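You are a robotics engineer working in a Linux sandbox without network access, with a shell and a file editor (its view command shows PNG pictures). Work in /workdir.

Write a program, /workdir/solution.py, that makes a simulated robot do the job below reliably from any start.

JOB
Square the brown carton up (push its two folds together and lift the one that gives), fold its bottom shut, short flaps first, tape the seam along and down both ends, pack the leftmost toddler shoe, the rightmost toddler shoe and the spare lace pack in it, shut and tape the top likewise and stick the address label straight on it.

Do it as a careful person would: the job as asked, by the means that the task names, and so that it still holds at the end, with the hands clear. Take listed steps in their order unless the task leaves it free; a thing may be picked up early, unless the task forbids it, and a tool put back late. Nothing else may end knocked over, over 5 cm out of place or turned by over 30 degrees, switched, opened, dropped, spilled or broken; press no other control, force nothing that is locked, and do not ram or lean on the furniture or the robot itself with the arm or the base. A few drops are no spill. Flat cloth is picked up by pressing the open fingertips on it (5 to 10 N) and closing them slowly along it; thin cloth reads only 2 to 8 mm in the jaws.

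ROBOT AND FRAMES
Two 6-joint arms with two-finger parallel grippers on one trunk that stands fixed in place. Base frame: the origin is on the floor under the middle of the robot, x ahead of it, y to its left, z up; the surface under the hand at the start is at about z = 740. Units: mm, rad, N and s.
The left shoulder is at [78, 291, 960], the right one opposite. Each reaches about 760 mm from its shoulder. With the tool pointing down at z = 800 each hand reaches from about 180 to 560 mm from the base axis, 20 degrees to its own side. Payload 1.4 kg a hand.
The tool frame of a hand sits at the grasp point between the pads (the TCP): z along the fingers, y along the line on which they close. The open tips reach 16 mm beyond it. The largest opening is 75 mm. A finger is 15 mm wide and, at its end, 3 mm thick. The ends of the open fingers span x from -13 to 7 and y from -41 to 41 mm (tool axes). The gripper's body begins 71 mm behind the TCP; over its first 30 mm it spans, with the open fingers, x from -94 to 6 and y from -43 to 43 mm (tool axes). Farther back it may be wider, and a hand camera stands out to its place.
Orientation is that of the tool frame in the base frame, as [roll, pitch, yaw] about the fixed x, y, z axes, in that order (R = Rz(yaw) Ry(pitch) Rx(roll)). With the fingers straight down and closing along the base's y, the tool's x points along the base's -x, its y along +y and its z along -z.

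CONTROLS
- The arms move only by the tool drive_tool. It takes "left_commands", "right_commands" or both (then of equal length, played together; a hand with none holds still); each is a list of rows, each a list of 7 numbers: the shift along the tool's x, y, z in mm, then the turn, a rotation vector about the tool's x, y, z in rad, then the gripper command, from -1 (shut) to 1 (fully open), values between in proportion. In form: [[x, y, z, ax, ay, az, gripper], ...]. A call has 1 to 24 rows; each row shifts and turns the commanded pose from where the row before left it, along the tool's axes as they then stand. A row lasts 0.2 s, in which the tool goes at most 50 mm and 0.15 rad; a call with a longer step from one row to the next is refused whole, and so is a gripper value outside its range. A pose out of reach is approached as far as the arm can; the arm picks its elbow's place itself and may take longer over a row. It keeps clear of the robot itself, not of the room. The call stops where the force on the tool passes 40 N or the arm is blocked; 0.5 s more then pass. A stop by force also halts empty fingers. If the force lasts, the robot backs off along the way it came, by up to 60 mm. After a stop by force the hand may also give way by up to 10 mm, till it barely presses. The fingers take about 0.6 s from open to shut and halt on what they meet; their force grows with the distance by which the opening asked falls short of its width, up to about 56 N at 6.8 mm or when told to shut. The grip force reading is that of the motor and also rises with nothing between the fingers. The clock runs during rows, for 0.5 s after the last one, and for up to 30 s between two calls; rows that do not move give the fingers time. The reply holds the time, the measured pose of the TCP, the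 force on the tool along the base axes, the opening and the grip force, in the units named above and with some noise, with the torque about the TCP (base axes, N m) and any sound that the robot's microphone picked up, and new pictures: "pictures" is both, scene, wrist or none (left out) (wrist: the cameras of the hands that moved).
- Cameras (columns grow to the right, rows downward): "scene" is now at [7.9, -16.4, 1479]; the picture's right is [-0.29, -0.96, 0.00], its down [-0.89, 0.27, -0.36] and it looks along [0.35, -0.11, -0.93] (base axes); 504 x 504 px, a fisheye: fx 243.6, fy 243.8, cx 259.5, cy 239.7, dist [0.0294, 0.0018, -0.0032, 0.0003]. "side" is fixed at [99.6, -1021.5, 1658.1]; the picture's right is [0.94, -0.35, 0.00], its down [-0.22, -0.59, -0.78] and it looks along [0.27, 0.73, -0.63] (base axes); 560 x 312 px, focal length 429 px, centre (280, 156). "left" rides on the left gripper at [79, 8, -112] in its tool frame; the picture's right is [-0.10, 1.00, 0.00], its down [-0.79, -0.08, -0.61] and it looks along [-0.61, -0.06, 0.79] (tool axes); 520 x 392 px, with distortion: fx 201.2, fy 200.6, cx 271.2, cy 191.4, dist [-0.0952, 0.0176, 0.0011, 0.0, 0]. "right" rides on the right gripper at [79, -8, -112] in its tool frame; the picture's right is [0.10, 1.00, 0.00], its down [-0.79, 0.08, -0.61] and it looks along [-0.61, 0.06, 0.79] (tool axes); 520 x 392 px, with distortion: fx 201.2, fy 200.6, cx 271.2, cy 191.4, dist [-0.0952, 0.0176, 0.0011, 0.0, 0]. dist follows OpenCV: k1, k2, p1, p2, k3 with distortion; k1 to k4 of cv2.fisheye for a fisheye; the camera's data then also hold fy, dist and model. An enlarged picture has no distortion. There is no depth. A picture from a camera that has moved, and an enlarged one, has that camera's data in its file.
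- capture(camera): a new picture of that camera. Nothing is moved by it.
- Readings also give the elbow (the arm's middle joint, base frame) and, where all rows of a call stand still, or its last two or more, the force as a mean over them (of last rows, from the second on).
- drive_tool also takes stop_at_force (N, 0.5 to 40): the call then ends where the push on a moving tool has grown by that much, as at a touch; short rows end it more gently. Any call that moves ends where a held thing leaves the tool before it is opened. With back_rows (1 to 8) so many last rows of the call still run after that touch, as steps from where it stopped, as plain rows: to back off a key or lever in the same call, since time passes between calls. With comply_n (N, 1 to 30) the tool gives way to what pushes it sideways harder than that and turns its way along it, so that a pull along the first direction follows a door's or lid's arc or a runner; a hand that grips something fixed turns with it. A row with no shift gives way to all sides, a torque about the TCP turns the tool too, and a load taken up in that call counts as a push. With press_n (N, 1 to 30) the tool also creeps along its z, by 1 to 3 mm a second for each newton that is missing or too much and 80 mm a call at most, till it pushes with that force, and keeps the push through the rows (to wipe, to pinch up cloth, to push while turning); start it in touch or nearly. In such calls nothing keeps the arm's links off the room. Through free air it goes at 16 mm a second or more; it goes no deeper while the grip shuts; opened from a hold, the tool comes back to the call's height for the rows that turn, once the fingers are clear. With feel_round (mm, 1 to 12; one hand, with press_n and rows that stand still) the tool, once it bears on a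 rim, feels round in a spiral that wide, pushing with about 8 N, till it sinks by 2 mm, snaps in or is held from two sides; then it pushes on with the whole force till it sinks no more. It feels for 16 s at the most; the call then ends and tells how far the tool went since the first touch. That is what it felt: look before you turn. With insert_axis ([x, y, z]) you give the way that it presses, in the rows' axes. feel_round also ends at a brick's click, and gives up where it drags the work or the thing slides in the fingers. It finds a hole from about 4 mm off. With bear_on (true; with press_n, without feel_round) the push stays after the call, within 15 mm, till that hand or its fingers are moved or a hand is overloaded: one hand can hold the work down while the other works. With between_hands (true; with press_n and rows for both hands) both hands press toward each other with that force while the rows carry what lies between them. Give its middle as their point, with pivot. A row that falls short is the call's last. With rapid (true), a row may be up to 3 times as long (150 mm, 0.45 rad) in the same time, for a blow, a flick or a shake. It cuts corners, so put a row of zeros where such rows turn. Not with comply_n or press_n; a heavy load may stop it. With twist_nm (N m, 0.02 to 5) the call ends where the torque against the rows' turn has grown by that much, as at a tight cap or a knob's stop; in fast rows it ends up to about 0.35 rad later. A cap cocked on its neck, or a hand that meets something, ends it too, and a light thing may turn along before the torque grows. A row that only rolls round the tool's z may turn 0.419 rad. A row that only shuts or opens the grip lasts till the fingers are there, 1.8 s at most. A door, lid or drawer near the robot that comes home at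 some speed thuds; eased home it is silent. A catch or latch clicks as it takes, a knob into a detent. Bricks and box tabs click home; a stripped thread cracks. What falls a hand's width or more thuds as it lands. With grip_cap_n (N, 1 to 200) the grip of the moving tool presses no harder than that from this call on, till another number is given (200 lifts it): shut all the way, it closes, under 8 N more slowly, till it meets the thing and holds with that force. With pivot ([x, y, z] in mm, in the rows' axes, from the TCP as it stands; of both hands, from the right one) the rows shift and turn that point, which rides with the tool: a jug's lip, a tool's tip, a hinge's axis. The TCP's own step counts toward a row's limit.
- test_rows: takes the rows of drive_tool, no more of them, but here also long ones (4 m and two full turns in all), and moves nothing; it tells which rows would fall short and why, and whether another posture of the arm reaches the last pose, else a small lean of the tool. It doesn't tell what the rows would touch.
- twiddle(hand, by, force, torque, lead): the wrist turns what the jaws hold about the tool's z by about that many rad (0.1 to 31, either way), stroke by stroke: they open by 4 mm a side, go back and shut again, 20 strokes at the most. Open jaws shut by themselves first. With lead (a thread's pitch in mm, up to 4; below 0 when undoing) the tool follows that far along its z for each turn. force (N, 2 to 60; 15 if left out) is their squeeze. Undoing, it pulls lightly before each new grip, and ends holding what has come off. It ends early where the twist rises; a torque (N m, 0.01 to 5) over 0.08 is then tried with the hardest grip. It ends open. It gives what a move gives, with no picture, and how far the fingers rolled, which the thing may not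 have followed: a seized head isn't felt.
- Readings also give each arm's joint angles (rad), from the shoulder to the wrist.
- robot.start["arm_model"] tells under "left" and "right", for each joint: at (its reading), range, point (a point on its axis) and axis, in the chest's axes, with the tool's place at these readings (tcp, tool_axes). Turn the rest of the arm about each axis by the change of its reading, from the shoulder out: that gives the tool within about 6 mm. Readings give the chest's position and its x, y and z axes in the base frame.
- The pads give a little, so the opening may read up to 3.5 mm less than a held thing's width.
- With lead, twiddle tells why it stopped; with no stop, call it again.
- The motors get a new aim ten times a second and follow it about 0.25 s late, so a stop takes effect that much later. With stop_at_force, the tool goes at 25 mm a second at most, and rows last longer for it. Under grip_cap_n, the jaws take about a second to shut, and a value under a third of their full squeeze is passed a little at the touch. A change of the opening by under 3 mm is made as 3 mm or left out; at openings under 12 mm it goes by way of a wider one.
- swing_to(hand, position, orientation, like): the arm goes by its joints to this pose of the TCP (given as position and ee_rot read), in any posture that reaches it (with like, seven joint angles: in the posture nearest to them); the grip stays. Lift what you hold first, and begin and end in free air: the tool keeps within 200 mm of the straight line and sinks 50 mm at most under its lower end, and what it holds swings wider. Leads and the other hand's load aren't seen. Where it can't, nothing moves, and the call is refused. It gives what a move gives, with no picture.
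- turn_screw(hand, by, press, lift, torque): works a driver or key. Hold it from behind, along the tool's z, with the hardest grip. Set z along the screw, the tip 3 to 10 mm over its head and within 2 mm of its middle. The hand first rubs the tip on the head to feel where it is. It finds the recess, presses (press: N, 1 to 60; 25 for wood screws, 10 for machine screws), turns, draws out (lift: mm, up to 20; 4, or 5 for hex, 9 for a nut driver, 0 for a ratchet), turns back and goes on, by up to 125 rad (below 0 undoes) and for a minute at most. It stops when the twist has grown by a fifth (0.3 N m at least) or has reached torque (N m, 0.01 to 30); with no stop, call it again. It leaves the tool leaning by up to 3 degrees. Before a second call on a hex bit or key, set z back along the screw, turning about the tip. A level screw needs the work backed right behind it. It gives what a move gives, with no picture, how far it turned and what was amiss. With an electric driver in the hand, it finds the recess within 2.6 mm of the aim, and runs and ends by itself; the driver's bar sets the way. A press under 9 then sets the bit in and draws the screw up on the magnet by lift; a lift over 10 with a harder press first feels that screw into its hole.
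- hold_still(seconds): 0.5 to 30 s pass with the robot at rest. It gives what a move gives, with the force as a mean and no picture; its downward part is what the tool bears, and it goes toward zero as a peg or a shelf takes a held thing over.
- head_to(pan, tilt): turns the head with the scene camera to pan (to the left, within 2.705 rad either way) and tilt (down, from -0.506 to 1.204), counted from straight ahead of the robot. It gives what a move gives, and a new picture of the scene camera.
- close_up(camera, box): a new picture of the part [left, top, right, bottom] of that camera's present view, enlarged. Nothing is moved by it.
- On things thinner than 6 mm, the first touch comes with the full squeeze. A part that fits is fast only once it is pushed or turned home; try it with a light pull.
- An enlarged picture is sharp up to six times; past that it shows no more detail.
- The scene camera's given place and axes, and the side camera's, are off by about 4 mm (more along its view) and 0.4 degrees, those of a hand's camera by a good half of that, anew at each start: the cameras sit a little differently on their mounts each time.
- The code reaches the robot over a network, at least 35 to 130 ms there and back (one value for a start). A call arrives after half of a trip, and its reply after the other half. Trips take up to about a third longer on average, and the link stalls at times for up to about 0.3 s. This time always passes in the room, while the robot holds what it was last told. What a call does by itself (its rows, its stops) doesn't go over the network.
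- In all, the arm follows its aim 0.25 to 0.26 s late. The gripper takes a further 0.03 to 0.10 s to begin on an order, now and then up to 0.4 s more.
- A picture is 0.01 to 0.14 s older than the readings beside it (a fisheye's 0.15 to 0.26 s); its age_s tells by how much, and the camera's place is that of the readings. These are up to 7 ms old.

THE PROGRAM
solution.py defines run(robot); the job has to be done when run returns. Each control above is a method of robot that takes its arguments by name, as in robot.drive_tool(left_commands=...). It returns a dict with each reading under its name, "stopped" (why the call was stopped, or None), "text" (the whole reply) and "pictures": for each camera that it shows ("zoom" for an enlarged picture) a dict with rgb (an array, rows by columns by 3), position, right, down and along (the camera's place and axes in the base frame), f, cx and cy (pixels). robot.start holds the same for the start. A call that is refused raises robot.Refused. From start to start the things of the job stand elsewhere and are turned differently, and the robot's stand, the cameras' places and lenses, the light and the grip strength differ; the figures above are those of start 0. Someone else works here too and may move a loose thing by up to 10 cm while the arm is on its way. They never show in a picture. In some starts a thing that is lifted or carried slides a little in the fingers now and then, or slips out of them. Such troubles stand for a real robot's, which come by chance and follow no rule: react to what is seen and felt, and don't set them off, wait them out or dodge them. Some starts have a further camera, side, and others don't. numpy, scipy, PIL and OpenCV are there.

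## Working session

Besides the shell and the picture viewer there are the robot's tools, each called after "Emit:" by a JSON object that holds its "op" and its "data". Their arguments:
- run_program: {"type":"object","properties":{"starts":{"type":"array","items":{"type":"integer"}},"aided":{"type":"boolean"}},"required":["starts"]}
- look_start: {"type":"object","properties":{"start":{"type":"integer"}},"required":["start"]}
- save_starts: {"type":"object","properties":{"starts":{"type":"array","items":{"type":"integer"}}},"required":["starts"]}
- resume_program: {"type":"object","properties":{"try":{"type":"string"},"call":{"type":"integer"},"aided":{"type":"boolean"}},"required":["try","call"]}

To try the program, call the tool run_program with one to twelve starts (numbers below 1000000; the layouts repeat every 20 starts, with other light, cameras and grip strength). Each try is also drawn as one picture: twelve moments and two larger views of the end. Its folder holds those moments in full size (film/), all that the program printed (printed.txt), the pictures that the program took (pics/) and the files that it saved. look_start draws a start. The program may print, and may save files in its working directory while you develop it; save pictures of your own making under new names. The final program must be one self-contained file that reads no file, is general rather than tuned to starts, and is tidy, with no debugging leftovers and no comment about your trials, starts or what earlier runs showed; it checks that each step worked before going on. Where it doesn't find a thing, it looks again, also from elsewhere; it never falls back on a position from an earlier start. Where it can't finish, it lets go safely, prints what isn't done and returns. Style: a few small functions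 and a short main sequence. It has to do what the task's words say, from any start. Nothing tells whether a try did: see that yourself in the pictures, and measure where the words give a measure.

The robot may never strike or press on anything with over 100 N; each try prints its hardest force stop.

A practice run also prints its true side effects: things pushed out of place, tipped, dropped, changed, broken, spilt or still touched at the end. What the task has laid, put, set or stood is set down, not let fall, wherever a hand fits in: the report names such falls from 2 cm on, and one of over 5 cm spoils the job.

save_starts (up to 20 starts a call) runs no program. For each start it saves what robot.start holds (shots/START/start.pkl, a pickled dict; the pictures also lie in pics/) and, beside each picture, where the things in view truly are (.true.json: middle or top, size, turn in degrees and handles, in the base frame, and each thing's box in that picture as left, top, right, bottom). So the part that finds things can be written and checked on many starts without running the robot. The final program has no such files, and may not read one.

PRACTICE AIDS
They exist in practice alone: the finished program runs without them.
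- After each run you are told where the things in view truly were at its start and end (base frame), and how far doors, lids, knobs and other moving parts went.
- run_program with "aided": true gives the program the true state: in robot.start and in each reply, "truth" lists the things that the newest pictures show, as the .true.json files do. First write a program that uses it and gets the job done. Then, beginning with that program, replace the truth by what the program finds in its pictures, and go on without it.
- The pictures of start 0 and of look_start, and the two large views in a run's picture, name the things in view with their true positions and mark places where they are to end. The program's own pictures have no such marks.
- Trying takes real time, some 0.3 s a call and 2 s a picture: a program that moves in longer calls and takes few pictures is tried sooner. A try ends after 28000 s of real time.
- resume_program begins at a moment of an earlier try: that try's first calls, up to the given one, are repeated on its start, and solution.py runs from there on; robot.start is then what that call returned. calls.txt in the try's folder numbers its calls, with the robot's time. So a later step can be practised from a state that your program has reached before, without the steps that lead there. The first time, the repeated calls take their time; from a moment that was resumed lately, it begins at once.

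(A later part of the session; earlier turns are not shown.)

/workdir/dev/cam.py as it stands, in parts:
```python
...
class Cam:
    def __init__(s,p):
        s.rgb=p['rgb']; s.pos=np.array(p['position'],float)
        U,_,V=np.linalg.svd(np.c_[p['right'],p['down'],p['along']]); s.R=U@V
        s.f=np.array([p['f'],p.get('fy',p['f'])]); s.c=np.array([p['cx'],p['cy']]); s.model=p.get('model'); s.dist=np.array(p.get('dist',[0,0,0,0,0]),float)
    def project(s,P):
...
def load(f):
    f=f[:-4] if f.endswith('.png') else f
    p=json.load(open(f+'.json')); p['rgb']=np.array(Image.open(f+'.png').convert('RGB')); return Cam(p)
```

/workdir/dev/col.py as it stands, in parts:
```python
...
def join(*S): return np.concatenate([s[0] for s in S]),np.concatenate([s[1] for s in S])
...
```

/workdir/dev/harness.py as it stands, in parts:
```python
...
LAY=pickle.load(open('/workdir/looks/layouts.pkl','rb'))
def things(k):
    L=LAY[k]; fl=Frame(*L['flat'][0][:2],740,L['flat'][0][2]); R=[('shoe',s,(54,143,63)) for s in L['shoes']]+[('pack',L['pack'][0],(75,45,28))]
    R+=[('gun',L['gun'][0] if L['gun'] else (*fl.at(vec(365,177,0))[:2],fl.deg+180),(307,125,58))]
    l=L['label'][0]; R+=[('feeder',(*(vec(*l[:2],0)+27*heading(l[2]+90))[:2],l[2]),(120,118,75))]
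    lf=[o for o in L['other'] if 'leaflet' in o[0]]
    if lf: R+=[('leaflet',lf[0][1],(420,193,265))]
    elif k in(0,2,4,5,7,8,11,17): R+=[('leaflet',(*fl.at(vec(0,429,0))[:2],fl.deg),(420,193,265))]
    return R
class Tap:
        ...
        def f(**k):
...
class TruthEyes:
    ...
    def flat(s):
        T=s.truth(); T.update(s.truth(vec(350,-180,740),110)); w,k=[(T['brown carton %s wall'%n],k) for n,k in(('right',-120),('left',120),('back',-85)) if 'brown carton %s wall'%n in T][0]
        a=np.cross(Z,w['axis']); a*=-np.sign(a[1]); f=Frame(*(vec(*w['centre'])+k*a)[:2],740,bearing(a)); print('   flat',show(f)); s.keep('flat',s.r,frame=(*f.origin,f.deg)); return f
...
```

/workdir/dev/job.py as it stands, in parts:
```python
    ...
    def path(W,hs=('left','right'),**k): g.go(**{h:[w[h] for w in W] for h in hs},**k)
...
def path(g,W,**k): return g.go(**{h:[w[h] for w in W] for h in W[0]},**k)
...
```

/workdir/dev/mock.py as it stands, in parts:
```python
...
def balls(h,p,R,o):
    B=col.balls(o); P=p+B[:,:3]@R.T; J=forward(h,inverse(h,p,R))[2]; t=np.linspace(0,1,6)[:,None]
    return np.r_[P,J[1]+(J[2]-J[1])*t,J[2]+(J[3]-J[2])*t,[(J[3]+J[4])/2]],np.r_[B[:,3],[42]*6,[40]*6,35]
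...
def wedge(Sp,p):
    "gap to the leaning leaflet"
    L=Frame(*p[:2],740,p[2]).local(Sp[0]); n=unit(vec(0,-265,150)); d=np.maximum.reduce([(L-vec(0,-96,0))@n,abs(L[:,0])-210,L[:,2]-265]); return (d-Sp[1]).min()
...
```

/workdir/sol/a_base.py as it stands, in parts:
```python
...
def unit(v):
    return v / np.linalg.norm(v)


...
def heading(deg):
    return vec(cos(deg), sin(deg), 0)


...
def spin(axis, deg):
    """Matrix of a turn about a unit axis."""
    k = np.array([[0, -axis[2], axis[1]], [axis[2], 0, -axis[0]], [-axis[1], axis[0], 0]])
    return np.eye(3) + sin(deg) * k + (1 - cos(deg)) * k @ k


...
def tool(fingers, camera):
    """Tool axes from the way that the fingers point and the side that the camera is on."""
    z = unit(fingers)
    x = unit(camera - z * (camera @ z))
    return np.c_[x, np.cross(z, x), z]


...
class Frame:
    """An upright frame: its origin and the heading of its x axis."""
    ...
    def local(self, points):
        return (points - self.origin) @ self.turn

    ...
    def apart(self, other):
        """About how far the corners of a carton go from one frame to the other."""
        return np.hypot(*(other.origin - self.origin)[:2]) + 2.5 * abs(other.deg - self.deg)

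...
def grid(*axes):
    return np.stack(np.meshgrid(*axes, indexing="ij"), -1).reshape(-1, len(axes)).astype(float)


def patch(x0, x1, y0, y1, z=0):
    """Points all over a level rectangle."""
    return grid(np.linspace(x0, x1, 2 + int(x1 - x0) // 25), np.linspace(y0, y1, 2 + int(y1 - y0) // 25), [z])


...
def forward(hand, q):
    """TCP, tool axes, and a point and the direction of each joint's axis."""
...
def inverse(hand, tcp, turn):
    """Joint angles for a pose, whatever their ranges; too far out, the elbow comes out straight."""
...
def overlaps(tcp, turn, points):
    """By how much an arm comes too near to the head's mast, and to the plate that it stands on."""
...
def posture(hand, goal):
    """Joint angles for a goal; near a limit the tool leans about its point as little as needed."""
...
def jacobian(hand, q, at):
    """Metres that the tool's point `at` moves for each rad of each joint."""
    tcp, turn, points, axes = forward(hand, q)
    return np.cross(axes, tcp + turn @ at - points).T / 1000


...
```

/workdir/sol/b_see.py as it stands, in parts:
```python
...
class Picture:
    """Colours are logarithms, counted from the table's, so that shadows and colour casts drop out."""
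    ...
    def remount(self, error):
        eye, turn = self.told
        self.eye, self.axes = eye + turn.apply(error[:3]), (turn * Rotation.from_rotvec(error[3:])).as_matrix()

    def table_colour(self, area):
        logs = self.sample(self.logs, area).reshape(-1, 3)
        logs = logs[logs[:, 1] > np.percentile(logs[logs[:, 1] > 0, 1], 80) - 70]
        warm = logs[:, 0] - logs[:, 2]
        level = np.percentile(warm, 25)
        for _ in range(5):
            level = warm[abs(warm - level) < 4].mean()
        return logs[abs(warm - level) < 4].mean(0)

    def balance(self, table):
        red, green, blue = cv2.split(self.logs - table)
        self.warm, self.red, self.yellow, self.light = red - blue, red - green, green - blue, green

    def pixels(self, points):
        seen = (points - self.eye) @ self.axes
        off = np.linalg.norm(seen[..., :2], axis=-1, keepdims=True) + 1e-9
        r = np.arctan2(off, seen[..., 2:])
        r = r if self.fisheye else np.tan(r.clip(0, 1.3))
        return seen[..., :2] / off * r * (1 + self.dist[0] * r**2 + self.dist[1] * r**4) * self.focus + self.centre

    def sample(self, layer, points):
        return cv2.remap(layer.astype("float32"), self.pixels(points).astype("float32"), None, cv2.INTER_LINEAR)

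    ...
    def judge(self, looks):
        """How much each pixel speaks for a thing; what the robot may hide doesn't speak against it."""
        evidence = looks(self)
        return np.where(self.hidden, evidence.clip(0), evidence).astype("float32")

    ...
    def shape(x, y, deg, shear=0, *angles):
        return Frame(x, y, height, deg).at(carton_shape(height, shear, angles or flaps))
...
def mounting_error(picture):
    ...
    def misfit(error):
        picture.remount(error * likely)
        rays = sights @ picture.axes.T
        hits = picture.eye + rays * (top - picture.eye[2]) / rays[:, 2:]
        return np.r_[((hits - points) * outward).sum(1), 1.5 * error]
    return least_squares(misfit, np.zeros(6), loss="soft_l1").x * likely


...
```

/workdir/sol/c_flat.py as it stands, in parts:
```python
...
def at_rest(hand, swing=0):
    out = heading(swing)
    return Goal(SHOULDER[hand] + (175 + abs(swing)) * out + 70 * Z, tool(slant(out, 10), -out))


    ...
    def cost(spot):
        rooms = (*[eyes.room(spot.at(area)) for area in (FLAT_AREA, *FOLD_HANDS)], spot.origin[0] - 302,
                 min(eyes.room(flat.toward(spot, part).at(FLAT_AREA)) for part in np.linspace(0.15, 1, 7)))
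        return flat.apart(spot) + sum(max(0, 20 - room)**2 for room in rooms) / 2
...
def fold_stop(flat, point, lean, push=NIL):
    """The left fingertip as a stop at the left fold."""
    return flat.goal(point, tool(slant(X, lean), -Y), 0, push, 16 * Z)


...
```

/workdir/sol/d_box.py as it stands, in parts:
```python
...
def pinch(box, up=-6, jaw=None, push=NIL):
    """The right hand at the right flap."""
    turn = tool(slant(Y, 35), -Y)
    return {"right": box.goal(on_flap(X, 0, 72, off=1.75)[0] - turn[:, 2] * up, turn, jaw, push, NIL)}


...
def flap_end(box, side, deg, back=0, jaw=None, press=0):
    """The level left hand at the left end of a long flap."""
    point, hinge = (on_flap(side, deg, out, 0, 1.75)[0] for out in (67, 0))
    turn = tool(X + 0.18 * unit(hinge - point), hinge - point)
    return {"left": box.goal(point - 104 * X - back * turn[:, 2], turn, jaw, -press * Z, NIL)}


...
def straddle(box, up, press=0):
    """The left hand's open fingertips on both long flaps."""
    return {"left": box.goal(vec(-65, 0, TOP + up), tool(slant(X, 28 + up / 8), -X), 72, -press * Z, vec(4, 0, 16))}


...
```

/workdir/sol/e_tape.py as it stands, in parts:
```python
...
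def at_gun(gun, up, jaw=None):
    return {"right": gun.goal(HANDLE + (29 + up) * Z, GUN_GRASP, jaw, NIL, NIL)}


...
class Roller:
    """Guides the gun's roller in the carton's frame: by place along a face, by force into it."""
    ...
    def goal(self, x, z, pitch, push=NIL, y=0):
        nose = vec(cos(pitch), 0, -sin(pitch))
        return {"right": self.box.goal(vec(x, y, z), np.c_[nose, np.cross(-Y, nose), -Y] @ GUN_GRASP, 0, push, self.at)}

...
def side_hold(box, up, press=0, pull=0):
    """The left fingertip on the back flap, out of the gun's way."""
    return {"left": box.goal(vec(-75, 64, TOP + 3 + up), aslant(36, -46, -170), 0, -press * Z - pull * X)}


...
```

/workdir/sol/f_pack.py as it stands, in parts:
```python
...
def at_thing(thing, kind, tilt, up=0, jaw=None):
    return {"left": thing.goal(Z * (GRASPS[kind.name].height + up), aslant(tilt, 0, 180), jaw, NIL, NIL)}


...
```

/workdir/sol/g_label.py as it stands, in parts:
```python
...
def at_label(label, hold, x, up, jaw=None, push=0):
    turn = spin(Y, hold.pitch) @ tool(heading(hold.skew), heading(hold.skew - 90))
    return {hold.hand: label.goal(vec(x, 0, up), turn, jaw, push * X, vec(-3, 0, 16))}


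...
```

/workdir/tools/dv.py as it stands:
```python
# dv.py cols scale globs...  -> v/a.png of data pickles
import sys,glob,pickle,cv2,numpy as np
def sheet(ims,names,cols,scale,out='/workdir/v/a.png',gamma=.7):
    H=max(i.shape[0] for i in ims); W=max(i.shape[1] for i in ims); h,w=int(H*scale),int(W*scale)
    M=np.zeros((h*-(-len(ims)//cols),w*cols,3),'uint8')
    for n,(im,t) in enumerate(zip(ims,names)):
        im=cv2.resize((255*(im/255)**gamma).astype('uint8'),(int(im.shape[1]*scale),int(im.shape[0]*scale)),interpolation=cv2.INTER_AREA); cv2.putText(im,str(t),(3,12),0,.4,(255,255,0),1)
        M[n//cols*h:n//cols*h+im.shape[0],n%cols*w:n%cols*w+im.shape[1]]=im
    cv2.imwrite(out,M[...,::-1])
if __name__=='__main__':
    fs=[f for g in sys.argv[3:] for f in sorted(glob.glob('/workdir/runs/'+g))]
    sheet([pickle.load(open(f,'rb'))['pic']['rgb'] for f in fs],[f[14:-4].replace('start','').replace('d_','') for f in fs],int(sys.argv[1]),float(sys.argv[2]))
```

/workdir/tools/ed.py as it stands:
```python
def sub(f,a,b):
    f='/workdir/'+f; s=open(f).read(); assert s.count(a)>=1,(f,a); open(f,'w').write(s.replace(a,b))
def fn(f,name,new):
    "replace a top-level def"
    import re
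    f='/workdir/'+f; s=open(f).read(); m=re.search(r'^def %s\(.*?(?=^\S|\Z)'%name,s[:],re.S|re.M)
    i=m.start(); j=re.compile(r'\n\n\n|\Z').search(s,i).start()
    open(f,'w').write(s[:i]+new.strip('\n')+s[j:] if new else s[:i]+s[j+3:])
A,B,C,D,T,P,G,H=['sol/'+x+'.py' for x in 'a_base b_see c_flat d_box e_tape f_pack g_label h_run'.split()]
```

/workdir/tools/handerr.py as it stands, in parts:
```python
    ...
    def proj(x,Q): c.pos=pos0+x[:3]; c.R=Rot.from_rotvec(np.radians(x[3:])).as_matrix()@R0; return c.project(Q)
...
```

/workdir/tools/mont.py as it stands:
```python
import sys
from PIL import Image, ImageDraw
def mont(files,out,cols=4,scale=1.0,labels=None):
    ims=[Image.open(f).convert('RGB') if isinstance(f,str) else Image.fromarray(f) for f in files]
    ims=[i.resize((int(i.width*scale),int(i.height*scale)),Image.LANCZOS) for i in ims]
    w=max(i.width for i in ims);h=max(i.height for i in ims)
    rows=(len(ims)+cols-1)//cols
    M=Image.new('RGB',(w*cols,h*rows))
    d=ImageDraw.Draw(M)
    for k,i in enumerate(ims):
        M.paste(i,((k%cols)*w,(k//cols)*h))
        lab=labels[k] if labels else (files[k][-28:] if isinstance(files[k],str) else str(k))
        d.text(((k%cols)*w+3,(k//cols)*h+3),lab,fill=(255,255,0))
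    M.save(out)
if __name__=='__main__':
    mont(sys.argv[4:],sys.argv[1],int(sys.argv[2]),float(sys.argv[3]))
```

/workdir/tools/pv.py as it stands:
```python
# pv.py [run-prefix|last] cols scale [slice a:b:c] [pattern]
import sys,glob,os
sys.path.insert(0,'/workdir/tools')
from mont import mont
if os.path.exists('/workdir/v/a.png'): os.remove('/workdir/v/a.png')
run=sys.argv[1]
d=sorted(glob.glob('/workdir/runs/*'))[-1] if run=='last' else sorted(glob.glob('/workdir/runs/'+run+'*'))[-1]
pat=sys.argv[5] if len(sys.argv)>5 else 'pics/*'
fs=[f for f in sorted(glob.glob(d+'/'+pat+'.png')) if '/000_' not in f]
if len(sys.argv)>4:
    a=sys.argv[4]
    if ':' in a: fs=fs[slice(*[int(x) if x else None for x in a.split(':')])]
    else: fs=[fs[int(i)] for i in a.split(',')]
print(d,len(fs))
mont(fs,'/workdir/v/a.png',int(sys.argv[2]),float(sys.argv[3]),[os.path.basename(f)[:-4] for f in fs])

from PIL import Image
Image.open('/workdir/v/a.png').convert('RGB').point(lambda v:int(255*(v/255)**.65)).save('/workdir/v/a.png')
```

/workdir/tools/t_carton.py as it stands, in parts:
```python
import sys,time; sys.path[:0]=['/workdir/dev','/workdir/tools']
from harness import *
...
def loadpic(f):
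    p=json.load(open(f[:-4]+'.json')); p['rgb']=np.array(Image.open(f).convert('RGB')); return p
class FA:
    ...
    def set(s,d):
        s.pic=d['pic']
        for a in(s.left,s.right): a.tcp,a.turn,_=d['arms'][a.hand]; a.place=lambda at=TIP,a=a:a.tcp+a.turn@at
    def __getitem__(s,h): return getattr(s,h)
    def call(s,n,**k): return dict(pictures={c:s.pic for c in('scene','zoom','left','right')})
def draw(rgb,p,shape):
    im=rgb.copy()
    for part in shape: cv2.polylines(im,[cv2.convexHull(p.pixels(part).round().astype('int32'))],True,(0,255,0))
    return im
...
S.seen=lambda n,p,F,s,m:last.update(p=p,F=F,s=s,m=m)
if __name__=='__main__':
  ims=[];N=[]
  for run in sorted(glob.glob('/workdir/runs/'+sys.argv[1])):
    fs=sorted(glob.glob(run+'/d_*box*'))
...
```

```bash
cd /workdir; cat > tools/t_cal.py <<'E'
import sys; sys.path[:0]=['/workdir/dev','/workdir/tools']
from t_carton import *
from cam import Cam
from scipy.ndimage import map_coordinates,gaussian_filter
st=pickle.load(open('/workdir/looks/3.pkl','rb'))['start']; M={}
cR=lambda p:Rotation.from_matrix(np.c_[p['right'],p['down'],p['along']]).as_matrix()
for h in SIDE:
    a=Arm(h,st); p=st['pictures'][h]; M[h]=((p['position']-a.tcp)@a.turn,a.turn.T@cR(p))
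a=heading(-102.3); u=np.cross(Z,a); L=vec(413,-9,740)-a*85
segs=[((0,-137,8),(0,137,8)),((410,-137,10),(410,137,10)),((0,-132.6,9),(167,-132.6,12)),((0,132.6,9),(167,132.6,12)),((173,-137,14),(410,-137,10)),((173,137,14),(410,137,10))]
B=np.c_[a,u,Z]; P=L+np.array([vec(*p)+(vec(*q)-p)*t for p,q in segs for t in np.linspace(.04,.96,25)])@B.T; D=np.array([unit(vec(*q)-p) for p,q in segs for t in range(25)])@B.T; cen=L+a*205; FL=Frame(*cen,-102.3)
def pose(d,h):
    p=Picture(d); p.balance(p.table_colour(cen+patch(-250,350,-350,350)[None])); p.hidden=p.light<-70
    turn=cR(d)@M[h][1].T; tcp=d['position']-turn@M[h][0]
    inv=lambda x,Q:tcp+Rotation.from_rotvec(np.radians(x[3:])).inv().apply(Q-tcp-x[:3])
    x,m=p.fit(like_carton,lambda *x:[inv(np.r_[0,0,0,x],FL.at(FLAT.shape[0]))],np.zeros(3),vec(4,4,4)); x=np.r_[0,0,0,x]
    c=Cam(d); proj=lambda x,Q:c.project(inv(x,Q)); I=gaussian_filter(d['rgb'].astype(float),(.7,.7,0)); W=I[...,0]-I[...,2]*np.exp(np.median(p.logs[...,0]-p.logs[...,2]-p.warm)/100)
    hid=cv2.dilate(p.hidden.astype('uint8'),np.ones((7,7)))
    for w in(12,8,5,3,3):
        uv=proj(x,P); t=proj(x,P+D)-uv; n=np.c_[t[:,1],-t[:,0]]; n/=np.linalg.norm(n,axis=1)[:,None]; n*=np.sign(((uv-proj(x,cen))*n).sum(1))[:,None]
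        s=np.arange(-w,w+.01,.25); Q=uv[:,None]+n[:,None]*s[:,None]; f=lambda o:map_coordinates(W,[(Q+n[:,None]*o)[...,1]-.5,(Q+n[:,None]*o)[...,0]-.5],order=1,cval=np.nan)
        G=np.nan_to_num(f(-1)-f(1)); j=G.argmax(1); tg=Q[np.arange(len(P)),j]; ok=(G.max(1)>8)&(map_coordinates(hid,[tg[:,1],tg[:,0]],order=0,cval=1)==0)
        r=least_squares(lambda x:np.r_[((proj(x,P)-tg)*n).sum(1)[ok],x[:3]/40,x[3:]/20],x,loss='cauchy',f_scale=max(.5,w/6)); x=r.x
    sd=np.sqrt(np.diag(np.linalg.inv(r.jac.T@r.jac)))
    return dict(h=h,q=inverse(h,tcp,turn),tcp=tcp,turn=turn,x=x,sd=sd,H=r.jac.T@r.jac,n=(abs(r.fun[:-6])<1).sum(),N=ok.sum()),draw(d['rgb'],p,[inv(x,FL.at(FLAT.shape[0]))])
if __name__=='__main__':
  for run in sys.argv[1:]:
    R=[pose(loadpic(f),h) for f in sorted(glob.glob('/workdir/runs/'+run+'/pics/*.png')) for h in SIDE if h in f]
    pickle.dump([r[0] for r in R],open('/workdir/dev/cal_'+run+'.pkl','wb'))
  for r,_ in R[:32]: print(r['h'][0],(r['q']*57.3).round().astype(int),r['x'][:3].round().astype(int),r['x'][3:].round(1),r['n'],'%.1f'%r['sd'][3:].max())
  sheet([r[1] for r in R[2:50:4]],range(99),4,.55)
E
python tools/t_cal.py 088_start43 088_start3
```

```text
l [15 12 93 76 91 15] [ 10  -1 -18] [ 2.1 -3.6 -2.2] 79 1.4
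r [43 14 80 86 90 42] [9 5 4] [-1.5 -0.6 -4.2] 108 0.5
l [ 41 -22 127  45  69  -9] [ 6 -3 -1] [ 2.4 -3.1  0.9] 88 0.9
l [ 65 -16 114  51 100  36] [-13 -13  -1] [ 2.2 -5.   1.9] 93 0.9
l [ 68  16  95  70 111 -18] [ 9 -5  4] [ 1.3 -3.2 -1.5] 71 0.9
l [ 47  -2  91  62  78 -53] [11  4 -2] [ 1.4 -2.1 -0.7] 98 0.8
l [ 65 -17 128  50 115 -51] [ 8 -9  5] [ 1.7 -3.2 -0.7] 70 1.1
l [ 69  23 104  19 127 -74] [-1  1 -2] [ 0.4 -3.8 -0.2] 80 0.9
l [ 42 -14 133  15  89 -99] [ 2 -1  0] [ 1.4 -2.2  0.5] 116 0.6
l [ 30  37  68  65  45 -99] [-1 -8 -5] [ 3.2 -2.7 -0.8] 99 0.5
l [ 46  38  43  76  90 -87] [-2  3 -3] [ 0.9 -3.1  0.3] 121 1.0
l [ 68  49  53  64 129 -71] [-11  13  -2] [-1.5 -5.7 -1.7] 70 1.7
l [49 40 55 74 78 14] [ 5 -2 -5] [ 2.5 -3.1 -1.2] 94 0.5
l [26 30 88 78 65 15] [ 10  -1 -10] [ 2.7 -2.4 -3.3] 84 0.5
l [-3 47 69 70 32 77] [ -6 -11 -13] [ 3.4 -1.2 -1.7] 129 0.5
l [ -6  15 125  77  30  93] [-10  -6 -16] [ 2.3 -2.1 -3.8] 109 0.7
l [ 34  -9 121  53  69 109] [  1  24 -69] [ -0.5 -10.6  -2. ] 82 3.1
l [ 38  25  89  57  71 101] [  6   6 -10] [ 1.8 -2.6 -1.3] 85 1.6
l [ 65  27  75  53 107  78] [-10   3  -7] [ 1.1 -5.5 -0.5] 71 0.7
l [58 50 36 74 99 96] [ 5 11 -1] [-0.2 -2.1 -2.6] 68 0.8
l [ 30  20 117  17  33  73] [  5  -3 -13] [ 2.1 -2.2 -0.7] 95 0.6
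l [ 15   6 149 -36  33  63] [-9 -9 -1] [ 2.2 -2.5  2.8] 57 3.6
l [-14 -14 156   5  31  86] [17 -3  1] [3.1 1.6 0.1] 67 1.5
l [ 28 -35 159  -8  44  89] [17  7  4] [ 1.4 -0.4  1. ] 87 1.7
l [ 55 -18 147  10  62 101] [29 43 20] [-0.1  1.2 -2.8] 59 1.4
l [  4 -15 130  37  25  13] [ -1 -12  -6] [ 3.4 -1.8  1.2] 91 0.9
l [ 25 -42 144  43  75  67] [-7  4 -8] [ 2.6 -4.1  1.1] 77 1.4
l [ 63  -3 157 -43 100  90] [-3  2 -3] [ 1.3 -3.2  1.6] 48 1.2
l [ 26 -42 144  43  75  67] [-4  4 -6] [ 2.6 -3.6  0.7] 77 2.1
l [  4 -16 130  37  25  13] [  2 -11  -6] [ 3.4 -1.6  0.8] 88 1.0
l [ 55 -19 147  10  62 102] [26 33 13] [ 0.3  0.4 -2.4] 64 1.3
l [ 28 -35 160  -8  44  88] [27 21  4] [ 0.4  0.6 -0.6] 81 2.2
```

View /workdir/v/a.png

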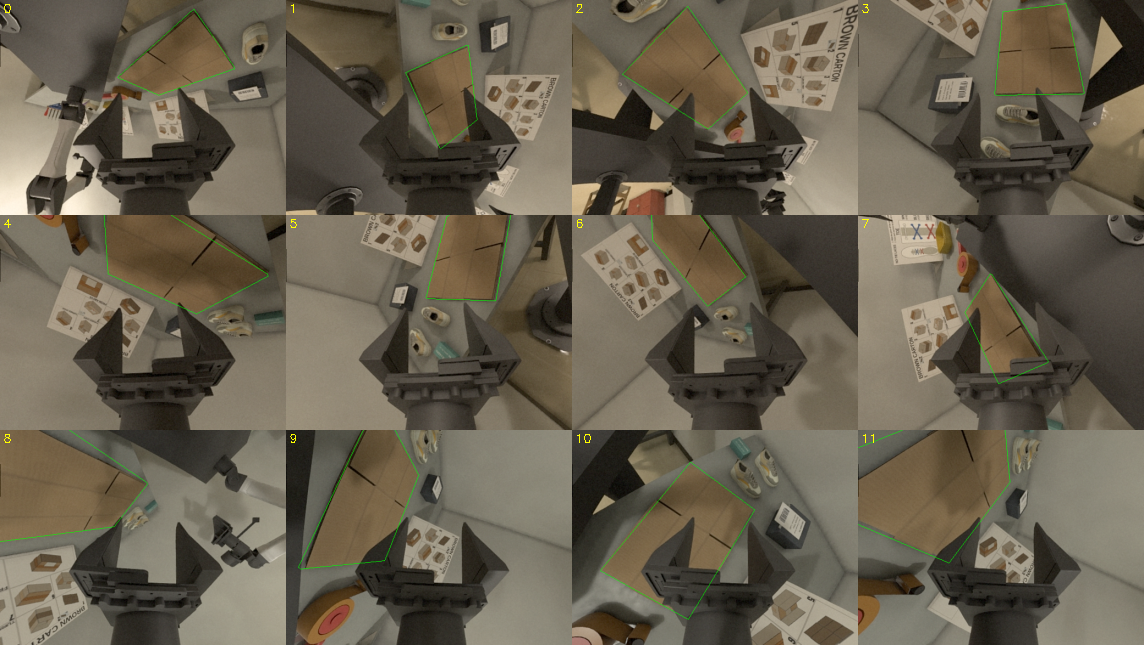

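```bash
cd /workdir; cat > tools/t_cal2.py <<'E'
import sys; sys.path[:0]=['/workdir/dev','/workdir/tools']
from harness import *
def cols(r):
    tcp,turn,P,A=forward(r['h'],r['q']); J=np.r_[np.cross(A,tcp-P).T/57.3,A.T]
    ms=[(1.0,(P[1]+P[2])/2,1),(.6,P[2],1),(.6,(P[2]+P[3])/2,2),(.45,P[3],2),(.4,P[4],3),(.35,P[4]+turn[:,2]*40,4),(.6,tcp+turn@vec(-35,0,-85),5)]
    tau=np.array([sum(A[i]@np.cross(c-P[i],-Z*m*9.8)/1000 for m,c,j in ms if j>=i) for i in range(6)])
    T=np.zeros((6,6)); T[:3,:3]=turn; T[3:,3:]=turn
    Bs=np.eye(6); Bs[:3,3:]=np.cross(np.eye(3),tcp-P[0]).T/57.3
    return dict(off=J,sag=(J*tau)[:,1:5],back=(J*np.tanh(tau/.05))[:,1:],scale=J*(r['q']-vec(.5,0,1.6,.5,1.57,0)),tool=T,base=Bs,xyz=Bs[:,:3])
for run in sys.argv[1:]:
  for h in SIDE:
    R=[r for r in pickle.load(open('/workdir/dev/cal_'+run+'.pkl','rb')) if r['h']==h and r['n']>55]; C=[cols(r) for r in R]
    W=[np.linalg.cholesky(np.linalg.inv(np.linalg.inv(r['H'])*2+np.diag(vec(1.5,1.5,1.5,.2,.2,.2)**2))).T for r in R]; print(run,h,len(R))
    for m in((),('off',),('off','xyz'),('off','sag'),('off','back'),('off','scale'),('off','tool'),('off','base'),('off','sag','back')):
        y=np.concatenate([w@r['x'] for w,r in zip(W,R)])
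        if not m: print('  none %.2f'%y.std()); continue
        A=np.concatenate([w@np.hstack([c[k] for k in m]) for w,c in zip(W,C)]); f=least_squares(lambda x:np.r_[A@x-y,x/5],np.zeros(A.shape[1]),loss='soft_l1'); print('  ','+'.join(m),'%.2f'%(A@f.x-y).std(),f.x)
E
python tools/t_cal2.py 088_start3 088_start43
```

```text
088_start3 left 30
  none 5.10
   off 1.29 [ 1.1  1.3 -1.4  0.   3.5 -0.7]
   off+xyz 1.23 [ 1.4  1.1 -0.9 -0.2  3.5 -0.5  4.4  0.7  1.5]
   off+sag 1.24 [ 1.2  1.  -1.3 -0.2  3.6 -0.6  0.  -0.   0.5 -0.1]
   off+back 1.23 [ 1.1  0.7 -0.7 -0.2  3.5 -0.6  0.6 -0.7  0.3 -0.   0.3]
   off+scale 1.20 [ 1.2  1.5 -1.6  0.3  3.5 -0.6 -0.4 -0.4 -0.5 -0.6 -0.1 -0.1]
   off+tool 1.19 [ 1.   0.7 -1.1  0.2  3.4 -0.1 -2.4 -0.5  2.7 -0.1 -0.   0.6]
   off+base 1.16 [ 0.7  1.2 -1.  -0.1  3.3 -0.1  3.8  0.6 -0.3  0.2 -0.6 -0.7]
   off+sag+back 1.20 [ 1.2  0.6 -0.6 -0.3  3.6 -0.6  0.  -0.   0.4 -0.8  0.6 -0.6  0.2  0.2  0.3]
088_start3 right 23
  none 4.69
   off 1.25 [-0.1  0.2 -0.9  0.5  1.3  3.4]
   off+xyz 1.21 [ 0.   0.5 -0.2 -0.4  1.3  3.5 -0.4 -1.1  4.6]
   off+sag 1.22 [-0.  -0.4  0.3  0.4  1.3  3.4  0.1 -0.2  0.5 -0. ]
   off+back 1.23 [-0.1 -0.  -0.5  0.6  1.3  3.4  0.2 -0.5  0.1  0.  -0.1]
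   off+scale 1.20 [-0.1  0.3 -1.1  0.9  1.3  3.4 -0.2  0.4  0.1 -0.2 -0.1  0. ]
   off+tool 1.21 [-0.   0.4 -0.7  0.3  1.3  1.1 -0.  -1.2 -1.5 -0.4 -0.   2.2]
   off+base 1.19 [-0.   0.8 -0.4 -0.3  1.5  3.3 -0.9 -1.6  2.8  0.5 -0.1 -0. ]
   off+sag+back 1.21 [-0.  -0.4  0.1  0.4  1.3  3.5  0.1 -0.2  0.4 -0.2  0.1  0.1  0.1  0.1 -0.2]
088_start43 left 29
  none 5.25
   off 2.45 [ 1.   0.7 -0.7 -0.3  3.3 -0.6]
   off+xyz 2.34 [ 1.5  0.7  0.3 -1.2  3.2 -0.2  6.1  3.1  4.5]
   off+sag 2.41 [ 1.   0.3 -0.3 -0.7  3.5 -0.4  0.  -0.   0.4 -0.5]
   off+back 2.44 [ 1.  -0.1 -0.3 -0.5  3.4 -0.5  0.8 -0.3  0.2 -0.1  0.1]
   off+scale 2.40 [ 1.1  0.8 -0.8 -0.   3.4 -0.4 -0.4  0.  -0.2 -0.6  0.1 -0.1]
   off+tool 2.42 [ 0.9  0.7 -0.9 -0.1  3.2 -0.7 -0.4  1.   1.2 -0.2  0.  -0.1]
   off+base 2.34 [ 0.8  0.8  0.3 -1.1  3.2 -0.   5.7  3.1  3.2  0.1 -0.4 -0.8]
   off+sag+back 2.41 [ 1.  -0.2 -0.2 -0.7  3.5 -0.4  0.  -0.   0.4 -1.1  0.5 -0.2  0.   0.2  0.1]
088_start43 right 22
  none 4.89
   off 1.82 [-0.   1.4 -0.8 -0.6  1.4  3.3]
   off+xyz 1.74 [ 0.1  1.2 -0.1 -1.   1.3  3.4  3.8  0.2  2.9]
   off+sag 1.77 [-0.   1.3 -0.6 -0.9  1.5  3.3  0.  -0.  -0.  -0.9]
   off+back 1.77 [-0.1  1.3 -0.4 -0.7  1.4  3.3  0.1 -0.4  0.1 -0.2  0.4]
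   off+scale 1.73 [-0.1  1.6 -0.8 -0.8  1.4  3.2 -0.4 -0.1 -0.1 -0.   0.4 -0. ]
   off+tool 1.40 [-0.1  0.4 -0.4 -0.1  1.3  2.1 -6.   1.1  4.3 -0.1 -0.   1.2]
   off+base 1.71 [ 0.   1.6 -0.2 -1.   1.5  3.2  2.5 -0.2  0.5  0.4 -0.5  0. ]
   off+sag+back 1.73 [ 0.   1.6 -0.2 -0.7  1.5  3.3 -0.  -0.1 -0.  -2.7  0.2 -0.2  0.1  0.7  0.4]
```

```bash
cd /workdir
python tools/pv.py 088_start3 4 .6 2:6 'film/*'
```

```text
/workdir/runs/088_start3 4
```

View /workdir/v/a.png

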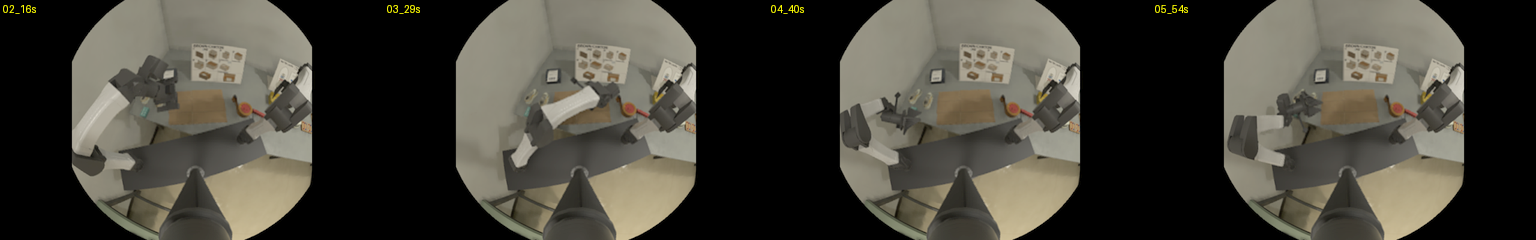

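```bash
cd /workdir; cat > dev/calplan2.py <<'E'
from mock import *
import itertools
from t_carton import loadpic
from multiprocessing import Pool
pic=loadpic('/workdir/runs/088_start3/pics/000_left.png'); pp=Picture(pic)
ims=[loadpic(f)['rgb'] for f in glob.glob('/workdir/runs/088_start3/pics/*left.png')]; FM=cv2.dilate((np.percentile(np.array(ims)[...,0],85,axis=0)<75).astype('uint8'),np.ones((9,9)))
FL=[Frame(*L['flat'][0][:2],740,L['flat'][0][2]) for L in LAY]; KS=[0,1,2,3,8,9,12,13,18]
def view(F,eye,side):
    d=unit(F.origin-eye); return Goal(eye,tool(d,heading(side))@spin(Y,22),75,NIL,HAND_CORNERS[0])
E=np.r_[grid([-205,205],range(-120,121,40),[8]),grid(range(-180,181,40),[-136,136],[8])]; ED=np.where(abs(E[:,:1])==205,Y,X)
CR=np.c_[[0,1,0],[-.79,0,-.61],[-.61,0,.79]]
def px(h,q,P):
    p,R=forward(h,q)[:2]; pp.eye=p+R@HAND_CORNERS[0]; pp.axes=R@CR; return pp.pixels(P)
rest={h:balls(h,*forward(h,posture(h,at_rest(h,-65 if h=='right' else 0)))[:2],75) for h in SIDE}; LF=[t[1] for k in range(20) for t in things(k) if t[0]=='leaflet']
def safe(h,q):
    p,R,J,_=forward(h,q); B=balls(h,p,R,75); o=rest['left' if h=='right' else 'right']
    return not overlaps(p,R,J).any() and (B[0][:-13,2]-B[1][:-13]).min()>900 and col.apart(B,o)>75 and col.apart(B,col.MAST)>65 and ((B[0][:-13]-vec(200,340,0))@heading(58)+B[1][:-13]).max()<(0 if q[0]>.3 else 130) and all(wedge(B,t)>35 for t in LF)
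def info(a):
    h,eye,side=a; I=[];Q=[]
    for k in KS:
        g=view(FL[k],vec(*eye),side); q=inverse(h,g.point-g.turn@g.at,g.turn)
        if min((q-LOW).min(),(HIGH-q).min())<.12 or q[1]<-.9 or not safe(h,q): return
        P=FL[k].at(E); t=px(h,q,FL[k].at(E+ED)); uv=px(h,q,P); t-=uv; n=np.c_[t[:,1],-t[:,0]]/np.linalg.norm(t,axis=1)[:,None]
        x860=P[:,0]+(pp.eye[0]-P[:,0])*(112/(pp.eye[2]-748)); ok=(uv>15).all(1)&(uv<[505,377]).all(1)&(x860>175)&(P[:,0]>175); ok[ok]=FM[uv[ok,1].astype(int),uv[ok,0].astype(int)]==0
        J=np.array([((px(h,q+np.radians(e),P)-uv)*n).sum(1) for e in np.eye(6)]).T[ok]/2.5; I+=[J.T@J]; Q+=[q]
        if ok.sum()<12: return
    return a,np.array(I),np.array(Q)
if __name__=='__main__':
  b=Frame(430,-180,876,-48)
  WP={'left':[straddle(b,0),flap_end(b,Y,0),side_hold(b,0),{'left':fold_stop(Frame(340,-150,740,-90),vec(-220,0,0),37)},at_thing(Frame(550,100,740,-40),SHOE,36),at_label(Frame(680,-50,815,-40),HOLDS[0],-30,0)],
      'right':[pinch(b),Roller(None,b).goal(135,0,92),Roller(None,b).goal(-135,0,18),at_gun(Frame(240,-500,740,40),0),{'right':Goal(vec(340,-380,750),UPRIGHT)}]}
  for h,k in SIDE.items():
    Js=np.concatenate([jacobian(h,posture(h,s[h]),s[h].at)*17.45 for s in WP[h]]); M=Js.T@Js/len(WP[h])
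    C=[c for c in Pool(4).map(info,[(h,(x,y,z),s) for x in(240,330,420,500) for y in((200,100,0,-100) if k>0 else (-350,-250,-150,-50,50)) for z in(1060,1150) for s in range(-180,180,30)]) if c]
    P0=np.diag(1/vec(1,1,1,3,3,3)**2); cost=lambda S:np.sqrt(np.trace(M@np.linalg.inv(P0+sum(C[i][1] for i in S)),axis1=1,axis2=2)).mean()
    for N in(3,4,5,6):
        S_=list(range(N))
        for it in range(3):
            for j in range(N): S_[j]=min(set(range(len(C)))-set(S_[:j]+S_[j+1:]),key=lambda i:cost(S_[:j]+[i]+S_[j+1:]))
        print(h,len(C),N,'%.1f'%cost(S_))
        if N==5:
            home=posture(h,at_rest(h,-65 if h=='right' else 0)); length=lambda o:abs(np.diff([home]+[C[i][2][0] for i in o]+[home],axis=0)*[2,1,1,1,1,.7]).max(1).sum()
            o=min(itertools.permutations(S_),key=length)
            for i in o: print('   ',C[i][0][1:],(C[i][2][0]*57.3).round())
            print('   paths',[all(safe(h,x) for kk in range(len(KS)) for L in[[home]+[C[i][2][kk] for i in o]+[home]] for x in np.linspace(L[j],L[j+1],8)[1:-1]) for j in range(N+1)])
E
nproc; time python dev/calplan2.py
```

```text
2
left 46 3 2.4
left 46 4 2.1
left 46 5 1.9
    ((240, 200, 1060), -150) [ 11.  17. 112.  63.  33.  17.]
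    ((420, 0, 1060), 30) [ 53.  32.  67.  69.  79. -97.]
    ((330, 0, 1060), 60) [ 63.  39.  58.  74.  90. -57.]
    ((240, -100, 1150), 0) [ 83.  26.  74.  68. 117. -97.]
    ((240, 100, 1060), 0) [  77.  -19.  148.    8.  110. -100.]
   paths [True, False, True, True, True, False]
left 46 6 1.8
right 15 3 2.7
right 15 4 2.4
right 15 5 2.2
    ((240, -250, 1060), 90) [-23.  -6. 139.  57.  53.  61.]
    ((240, -250, 1060), 120) [-14.   6. 123.  65.  58.  38.]
    ((240, -150, 1060), -60) [ 67.  12. 115.  67. 115. -49.]
    ((330, -150, 1060), -30) [ 54.   3. 118.  64. 106. -96.]
    ((330, -350, 1060), -60) [  12.  -16.  123.   67.   80. -108.]
   paths [True, True, False, True, True, True]
right 15 6 2.1
real	0m2.036s
user	0m2.720s
sys	0m0.148s
```

```bash
cd /workdir; PYTHONPATH=tools python - <<'E'
from ed import *
sub(B,'''    def table_colour(self''','''    def ride(self, hand, q, offsets):
        """Move a hand's camera from where the joint readings q put it to where it is with their offsets."""
        (read, axes), (tcp, turn) = forward(hand, q)[:2], forward(hand, q + offsets)[:2]
        self.eye, self.axes = tcp + turn @ axes.T @ (self.told[0] - read), turn @ axes.T @ self.told[1].as_matrix()

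    def hits(self, sights, heights):
        """Where rays, given in the camera's axes, come down to these heights."""
        rays = sights @ self.axes.T
        return self.eye + rays * (heights - self.eye[2]) / rays[:, 2:]

    def table_colour(self''')
sub(B,'''        rays = sights @ picture.axes.T
        hits = picture.eye + rays * (top - picture.eye[2]) / rays[:, 2:]
        return np.r_[((hits - points) * outward).sum(1), 1.5 * error]
    return least_squares(misfit, np.zeros(6), loss="soft_l1").x * likely
''','''        return np.r_[((picture.hits(sights, top) - points) * outward).sum(1), 1.5 * error]
    return least_squares(misfit, np.zeros(6), loss="soft_l1").x * likely


def flat_edges(picture, flat, within):
    """Points of the flat carton's rim, their outward ways, and the rays in which a picture shows them."""
    rim = np.r_[grid([-FOLD, FOLD], range(-120, 121, 15), [10]), grid(range(-190, 191, 20), [-136, 136], [11])]
    points, outward = flat.at(rim), np.trunc(rim / [FOLD, 136, 99]) @ flat.turn.T
    points[((picture.eye - points) * outward).sum(1) > 0, 2] = TABLE + 3
    offsets, step = np.arange(-within, within), np.repeat([[1, -1]], 9, axis=1) / 18
    profiles = picture.sample(picture.judge(like_carton) * ~picture.hidden, points[:, None] + outward[:, None] * offsets[:, None])
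    contrast = cv2.filter2D(profiles, -1, step)
    sights = (points + outward * (offsets[contrast.argmax(1), None] - 0.5) - picture.eye) @ picture.axes
    return [values[contrast.max(1) > 0.75] for values in (points, outward, sights)]


def joint_offsets(hand, flat, views):
    """What the joint readings are off by, from (picture, readings) of the flat carton; and the part of its rim that fits."""
    likely, offsets = np.radians([1, 1, 1, 3, 3, 3]), np.zeros(6)

    def misfit(offsets):
        gaps = []
        for (picture, q), (points, outward, sights) in zip(views, edges):
            picture.ride(hand, q, offsets)
            gaps += [*((picture.hits(sights, points[:, 2:]) - points) * outward).sum(1)]
        return np.r_[np.arcsinh(np.array(gaps) / 1.5), 1.5 * offsets / likely]
    for within in (75, 35, 20):
        edges = [flat_edges(picture, flat, within) for picture, _ in views]
        offsets = least_squares(misfit, offsets, x_scale=likely).x
    return offsets, np.mean(abs(misfit(offsets)) < 1.7)
''')
E
cat > tools/t_cal3.py <<'E'
import sys; sys.path[:0]=['/workdir/dev','/workdir/tools']
from t_cal import *
rng=np.random.default_rng(1); b=Frame(430,-180,876,-48)
WP={'left':[straddle(b,0),flap_end(b,Y,0),side_hold(b,0),at_thing(Frame(550,100,740,-40),SHOE,36)],'right':[pinch(b),Roller(None,b).goal(135,0,92),Roller(None,b).goal(-135,0,18),{'right':Goal(vec(340,-380,750),UPRIGHT)}]}
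for run in sys.argv[1:]:
  F=Frame(*pickle.load(open(glob.glob('/workdir/runs/'+run+'/d_*flat*')[0],'rb'))['F']); print(FL.local(F.origin),F.deg-FL.deg)
  for h in SIDE:
    V=[]; Js=np.concatenate([jacobian(h,posture(h,s[h]),s[h].at)*1000 for s in WP[h]])
    for f in sorted(glob.glob('/workdir/runs/'+run+'/pics/*%s.png'%h)):
        d=loadpic(f); p=Picture(d); p.balance(p.table_colour(F.origin+patch(-150,350,-350,350)[None])); p.hidden=p.light<-90; turn=cR(d)@M[h][1].T; V+=[(p,inverse(h,d['position']-turn@M[h][0],turn))]
    t0=time.time(); o,m=joint_offsets(h,F,V); print(run,h,np.degrees(o),'%.2f'%m,np.mean([len(flat_edges(p,F,20)[0]) for p,q in V]).round(),'raw',np.linalg.norm((Js@o).reshape(-1,3),axis=1)); o_=[]
    for i in range(10):
        W=[V[i] for i in rng.choice(len(V),5,False)]; [p.remount(np.zeros(6)) for p,q in W]; x,m=joint_offsets(h,F,W); o_+=['%.1f(%.2f)'%(np.linalg.norm((Js@(x-o)).reshape(-1,3),axis=1).mean(),m)]
    print('   ',*o_)
E
python tools/t_cal3.py 088_start3 088_start43
```

```text
[3.5 1.7 0. ] 0.32437672137560014
088_start3 left [ 0.9  0.6 -1.  -0.1  3.1 -0.4] 0.68 47.0 raw [3.8 5.6 8.9 5. ]
    9.2(0.78) 3.0(0.65) 4.8(0.75) 1.9(0.60) 6.3(0.79) 2.1(0.63) 2.9(0.76) 3.5(0.74) 8.2(0.81) 1.4(0.73)
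088_start3 right [-0.3 -0.5 -0.5  0.6  1.4  3.4] 0.72 48.0 raw [ 7.  10.2 10.4  7.8]
    2.7(0.77) 3.3(0.74) 5.2(0.74) 4.0(0.71) 2.8(0.86) 3.0(0.76) 1.4(0.77) 2.0(0.87) 2.4(0.75) 5.1(0.82)
[1.7 3.5 0. ] 0.2633480956361467
088_start43 left [ 0.7  0.3 -0.4 -0.5  3.1 -0.2] 0.64 49.0 raw [4.6 4.7 8.5 4.5]
    5.8(0.69) 4.4(0.81) 3.1(0.67) 2.7(0.77) 6.3(0.80) 1.5(0.66) 2.8(0.66) 2.0(0.72) 3.1(0.79) 1.8(0.82)
088_start43 right [-0.6 -0.2 -0.6  0.1  1.1  2.9] 0.62 46.0 raw [7.3 6.6 8.7 7.7]
    1.2(0.70) 1.5(0.68) 4.9(0.72) 1.7(0.87) 9.0(0.68) 3.0(0.79) 2.0(0.64) 3.1(0.82) 5.8(0.77) 6.2(0.75)
```

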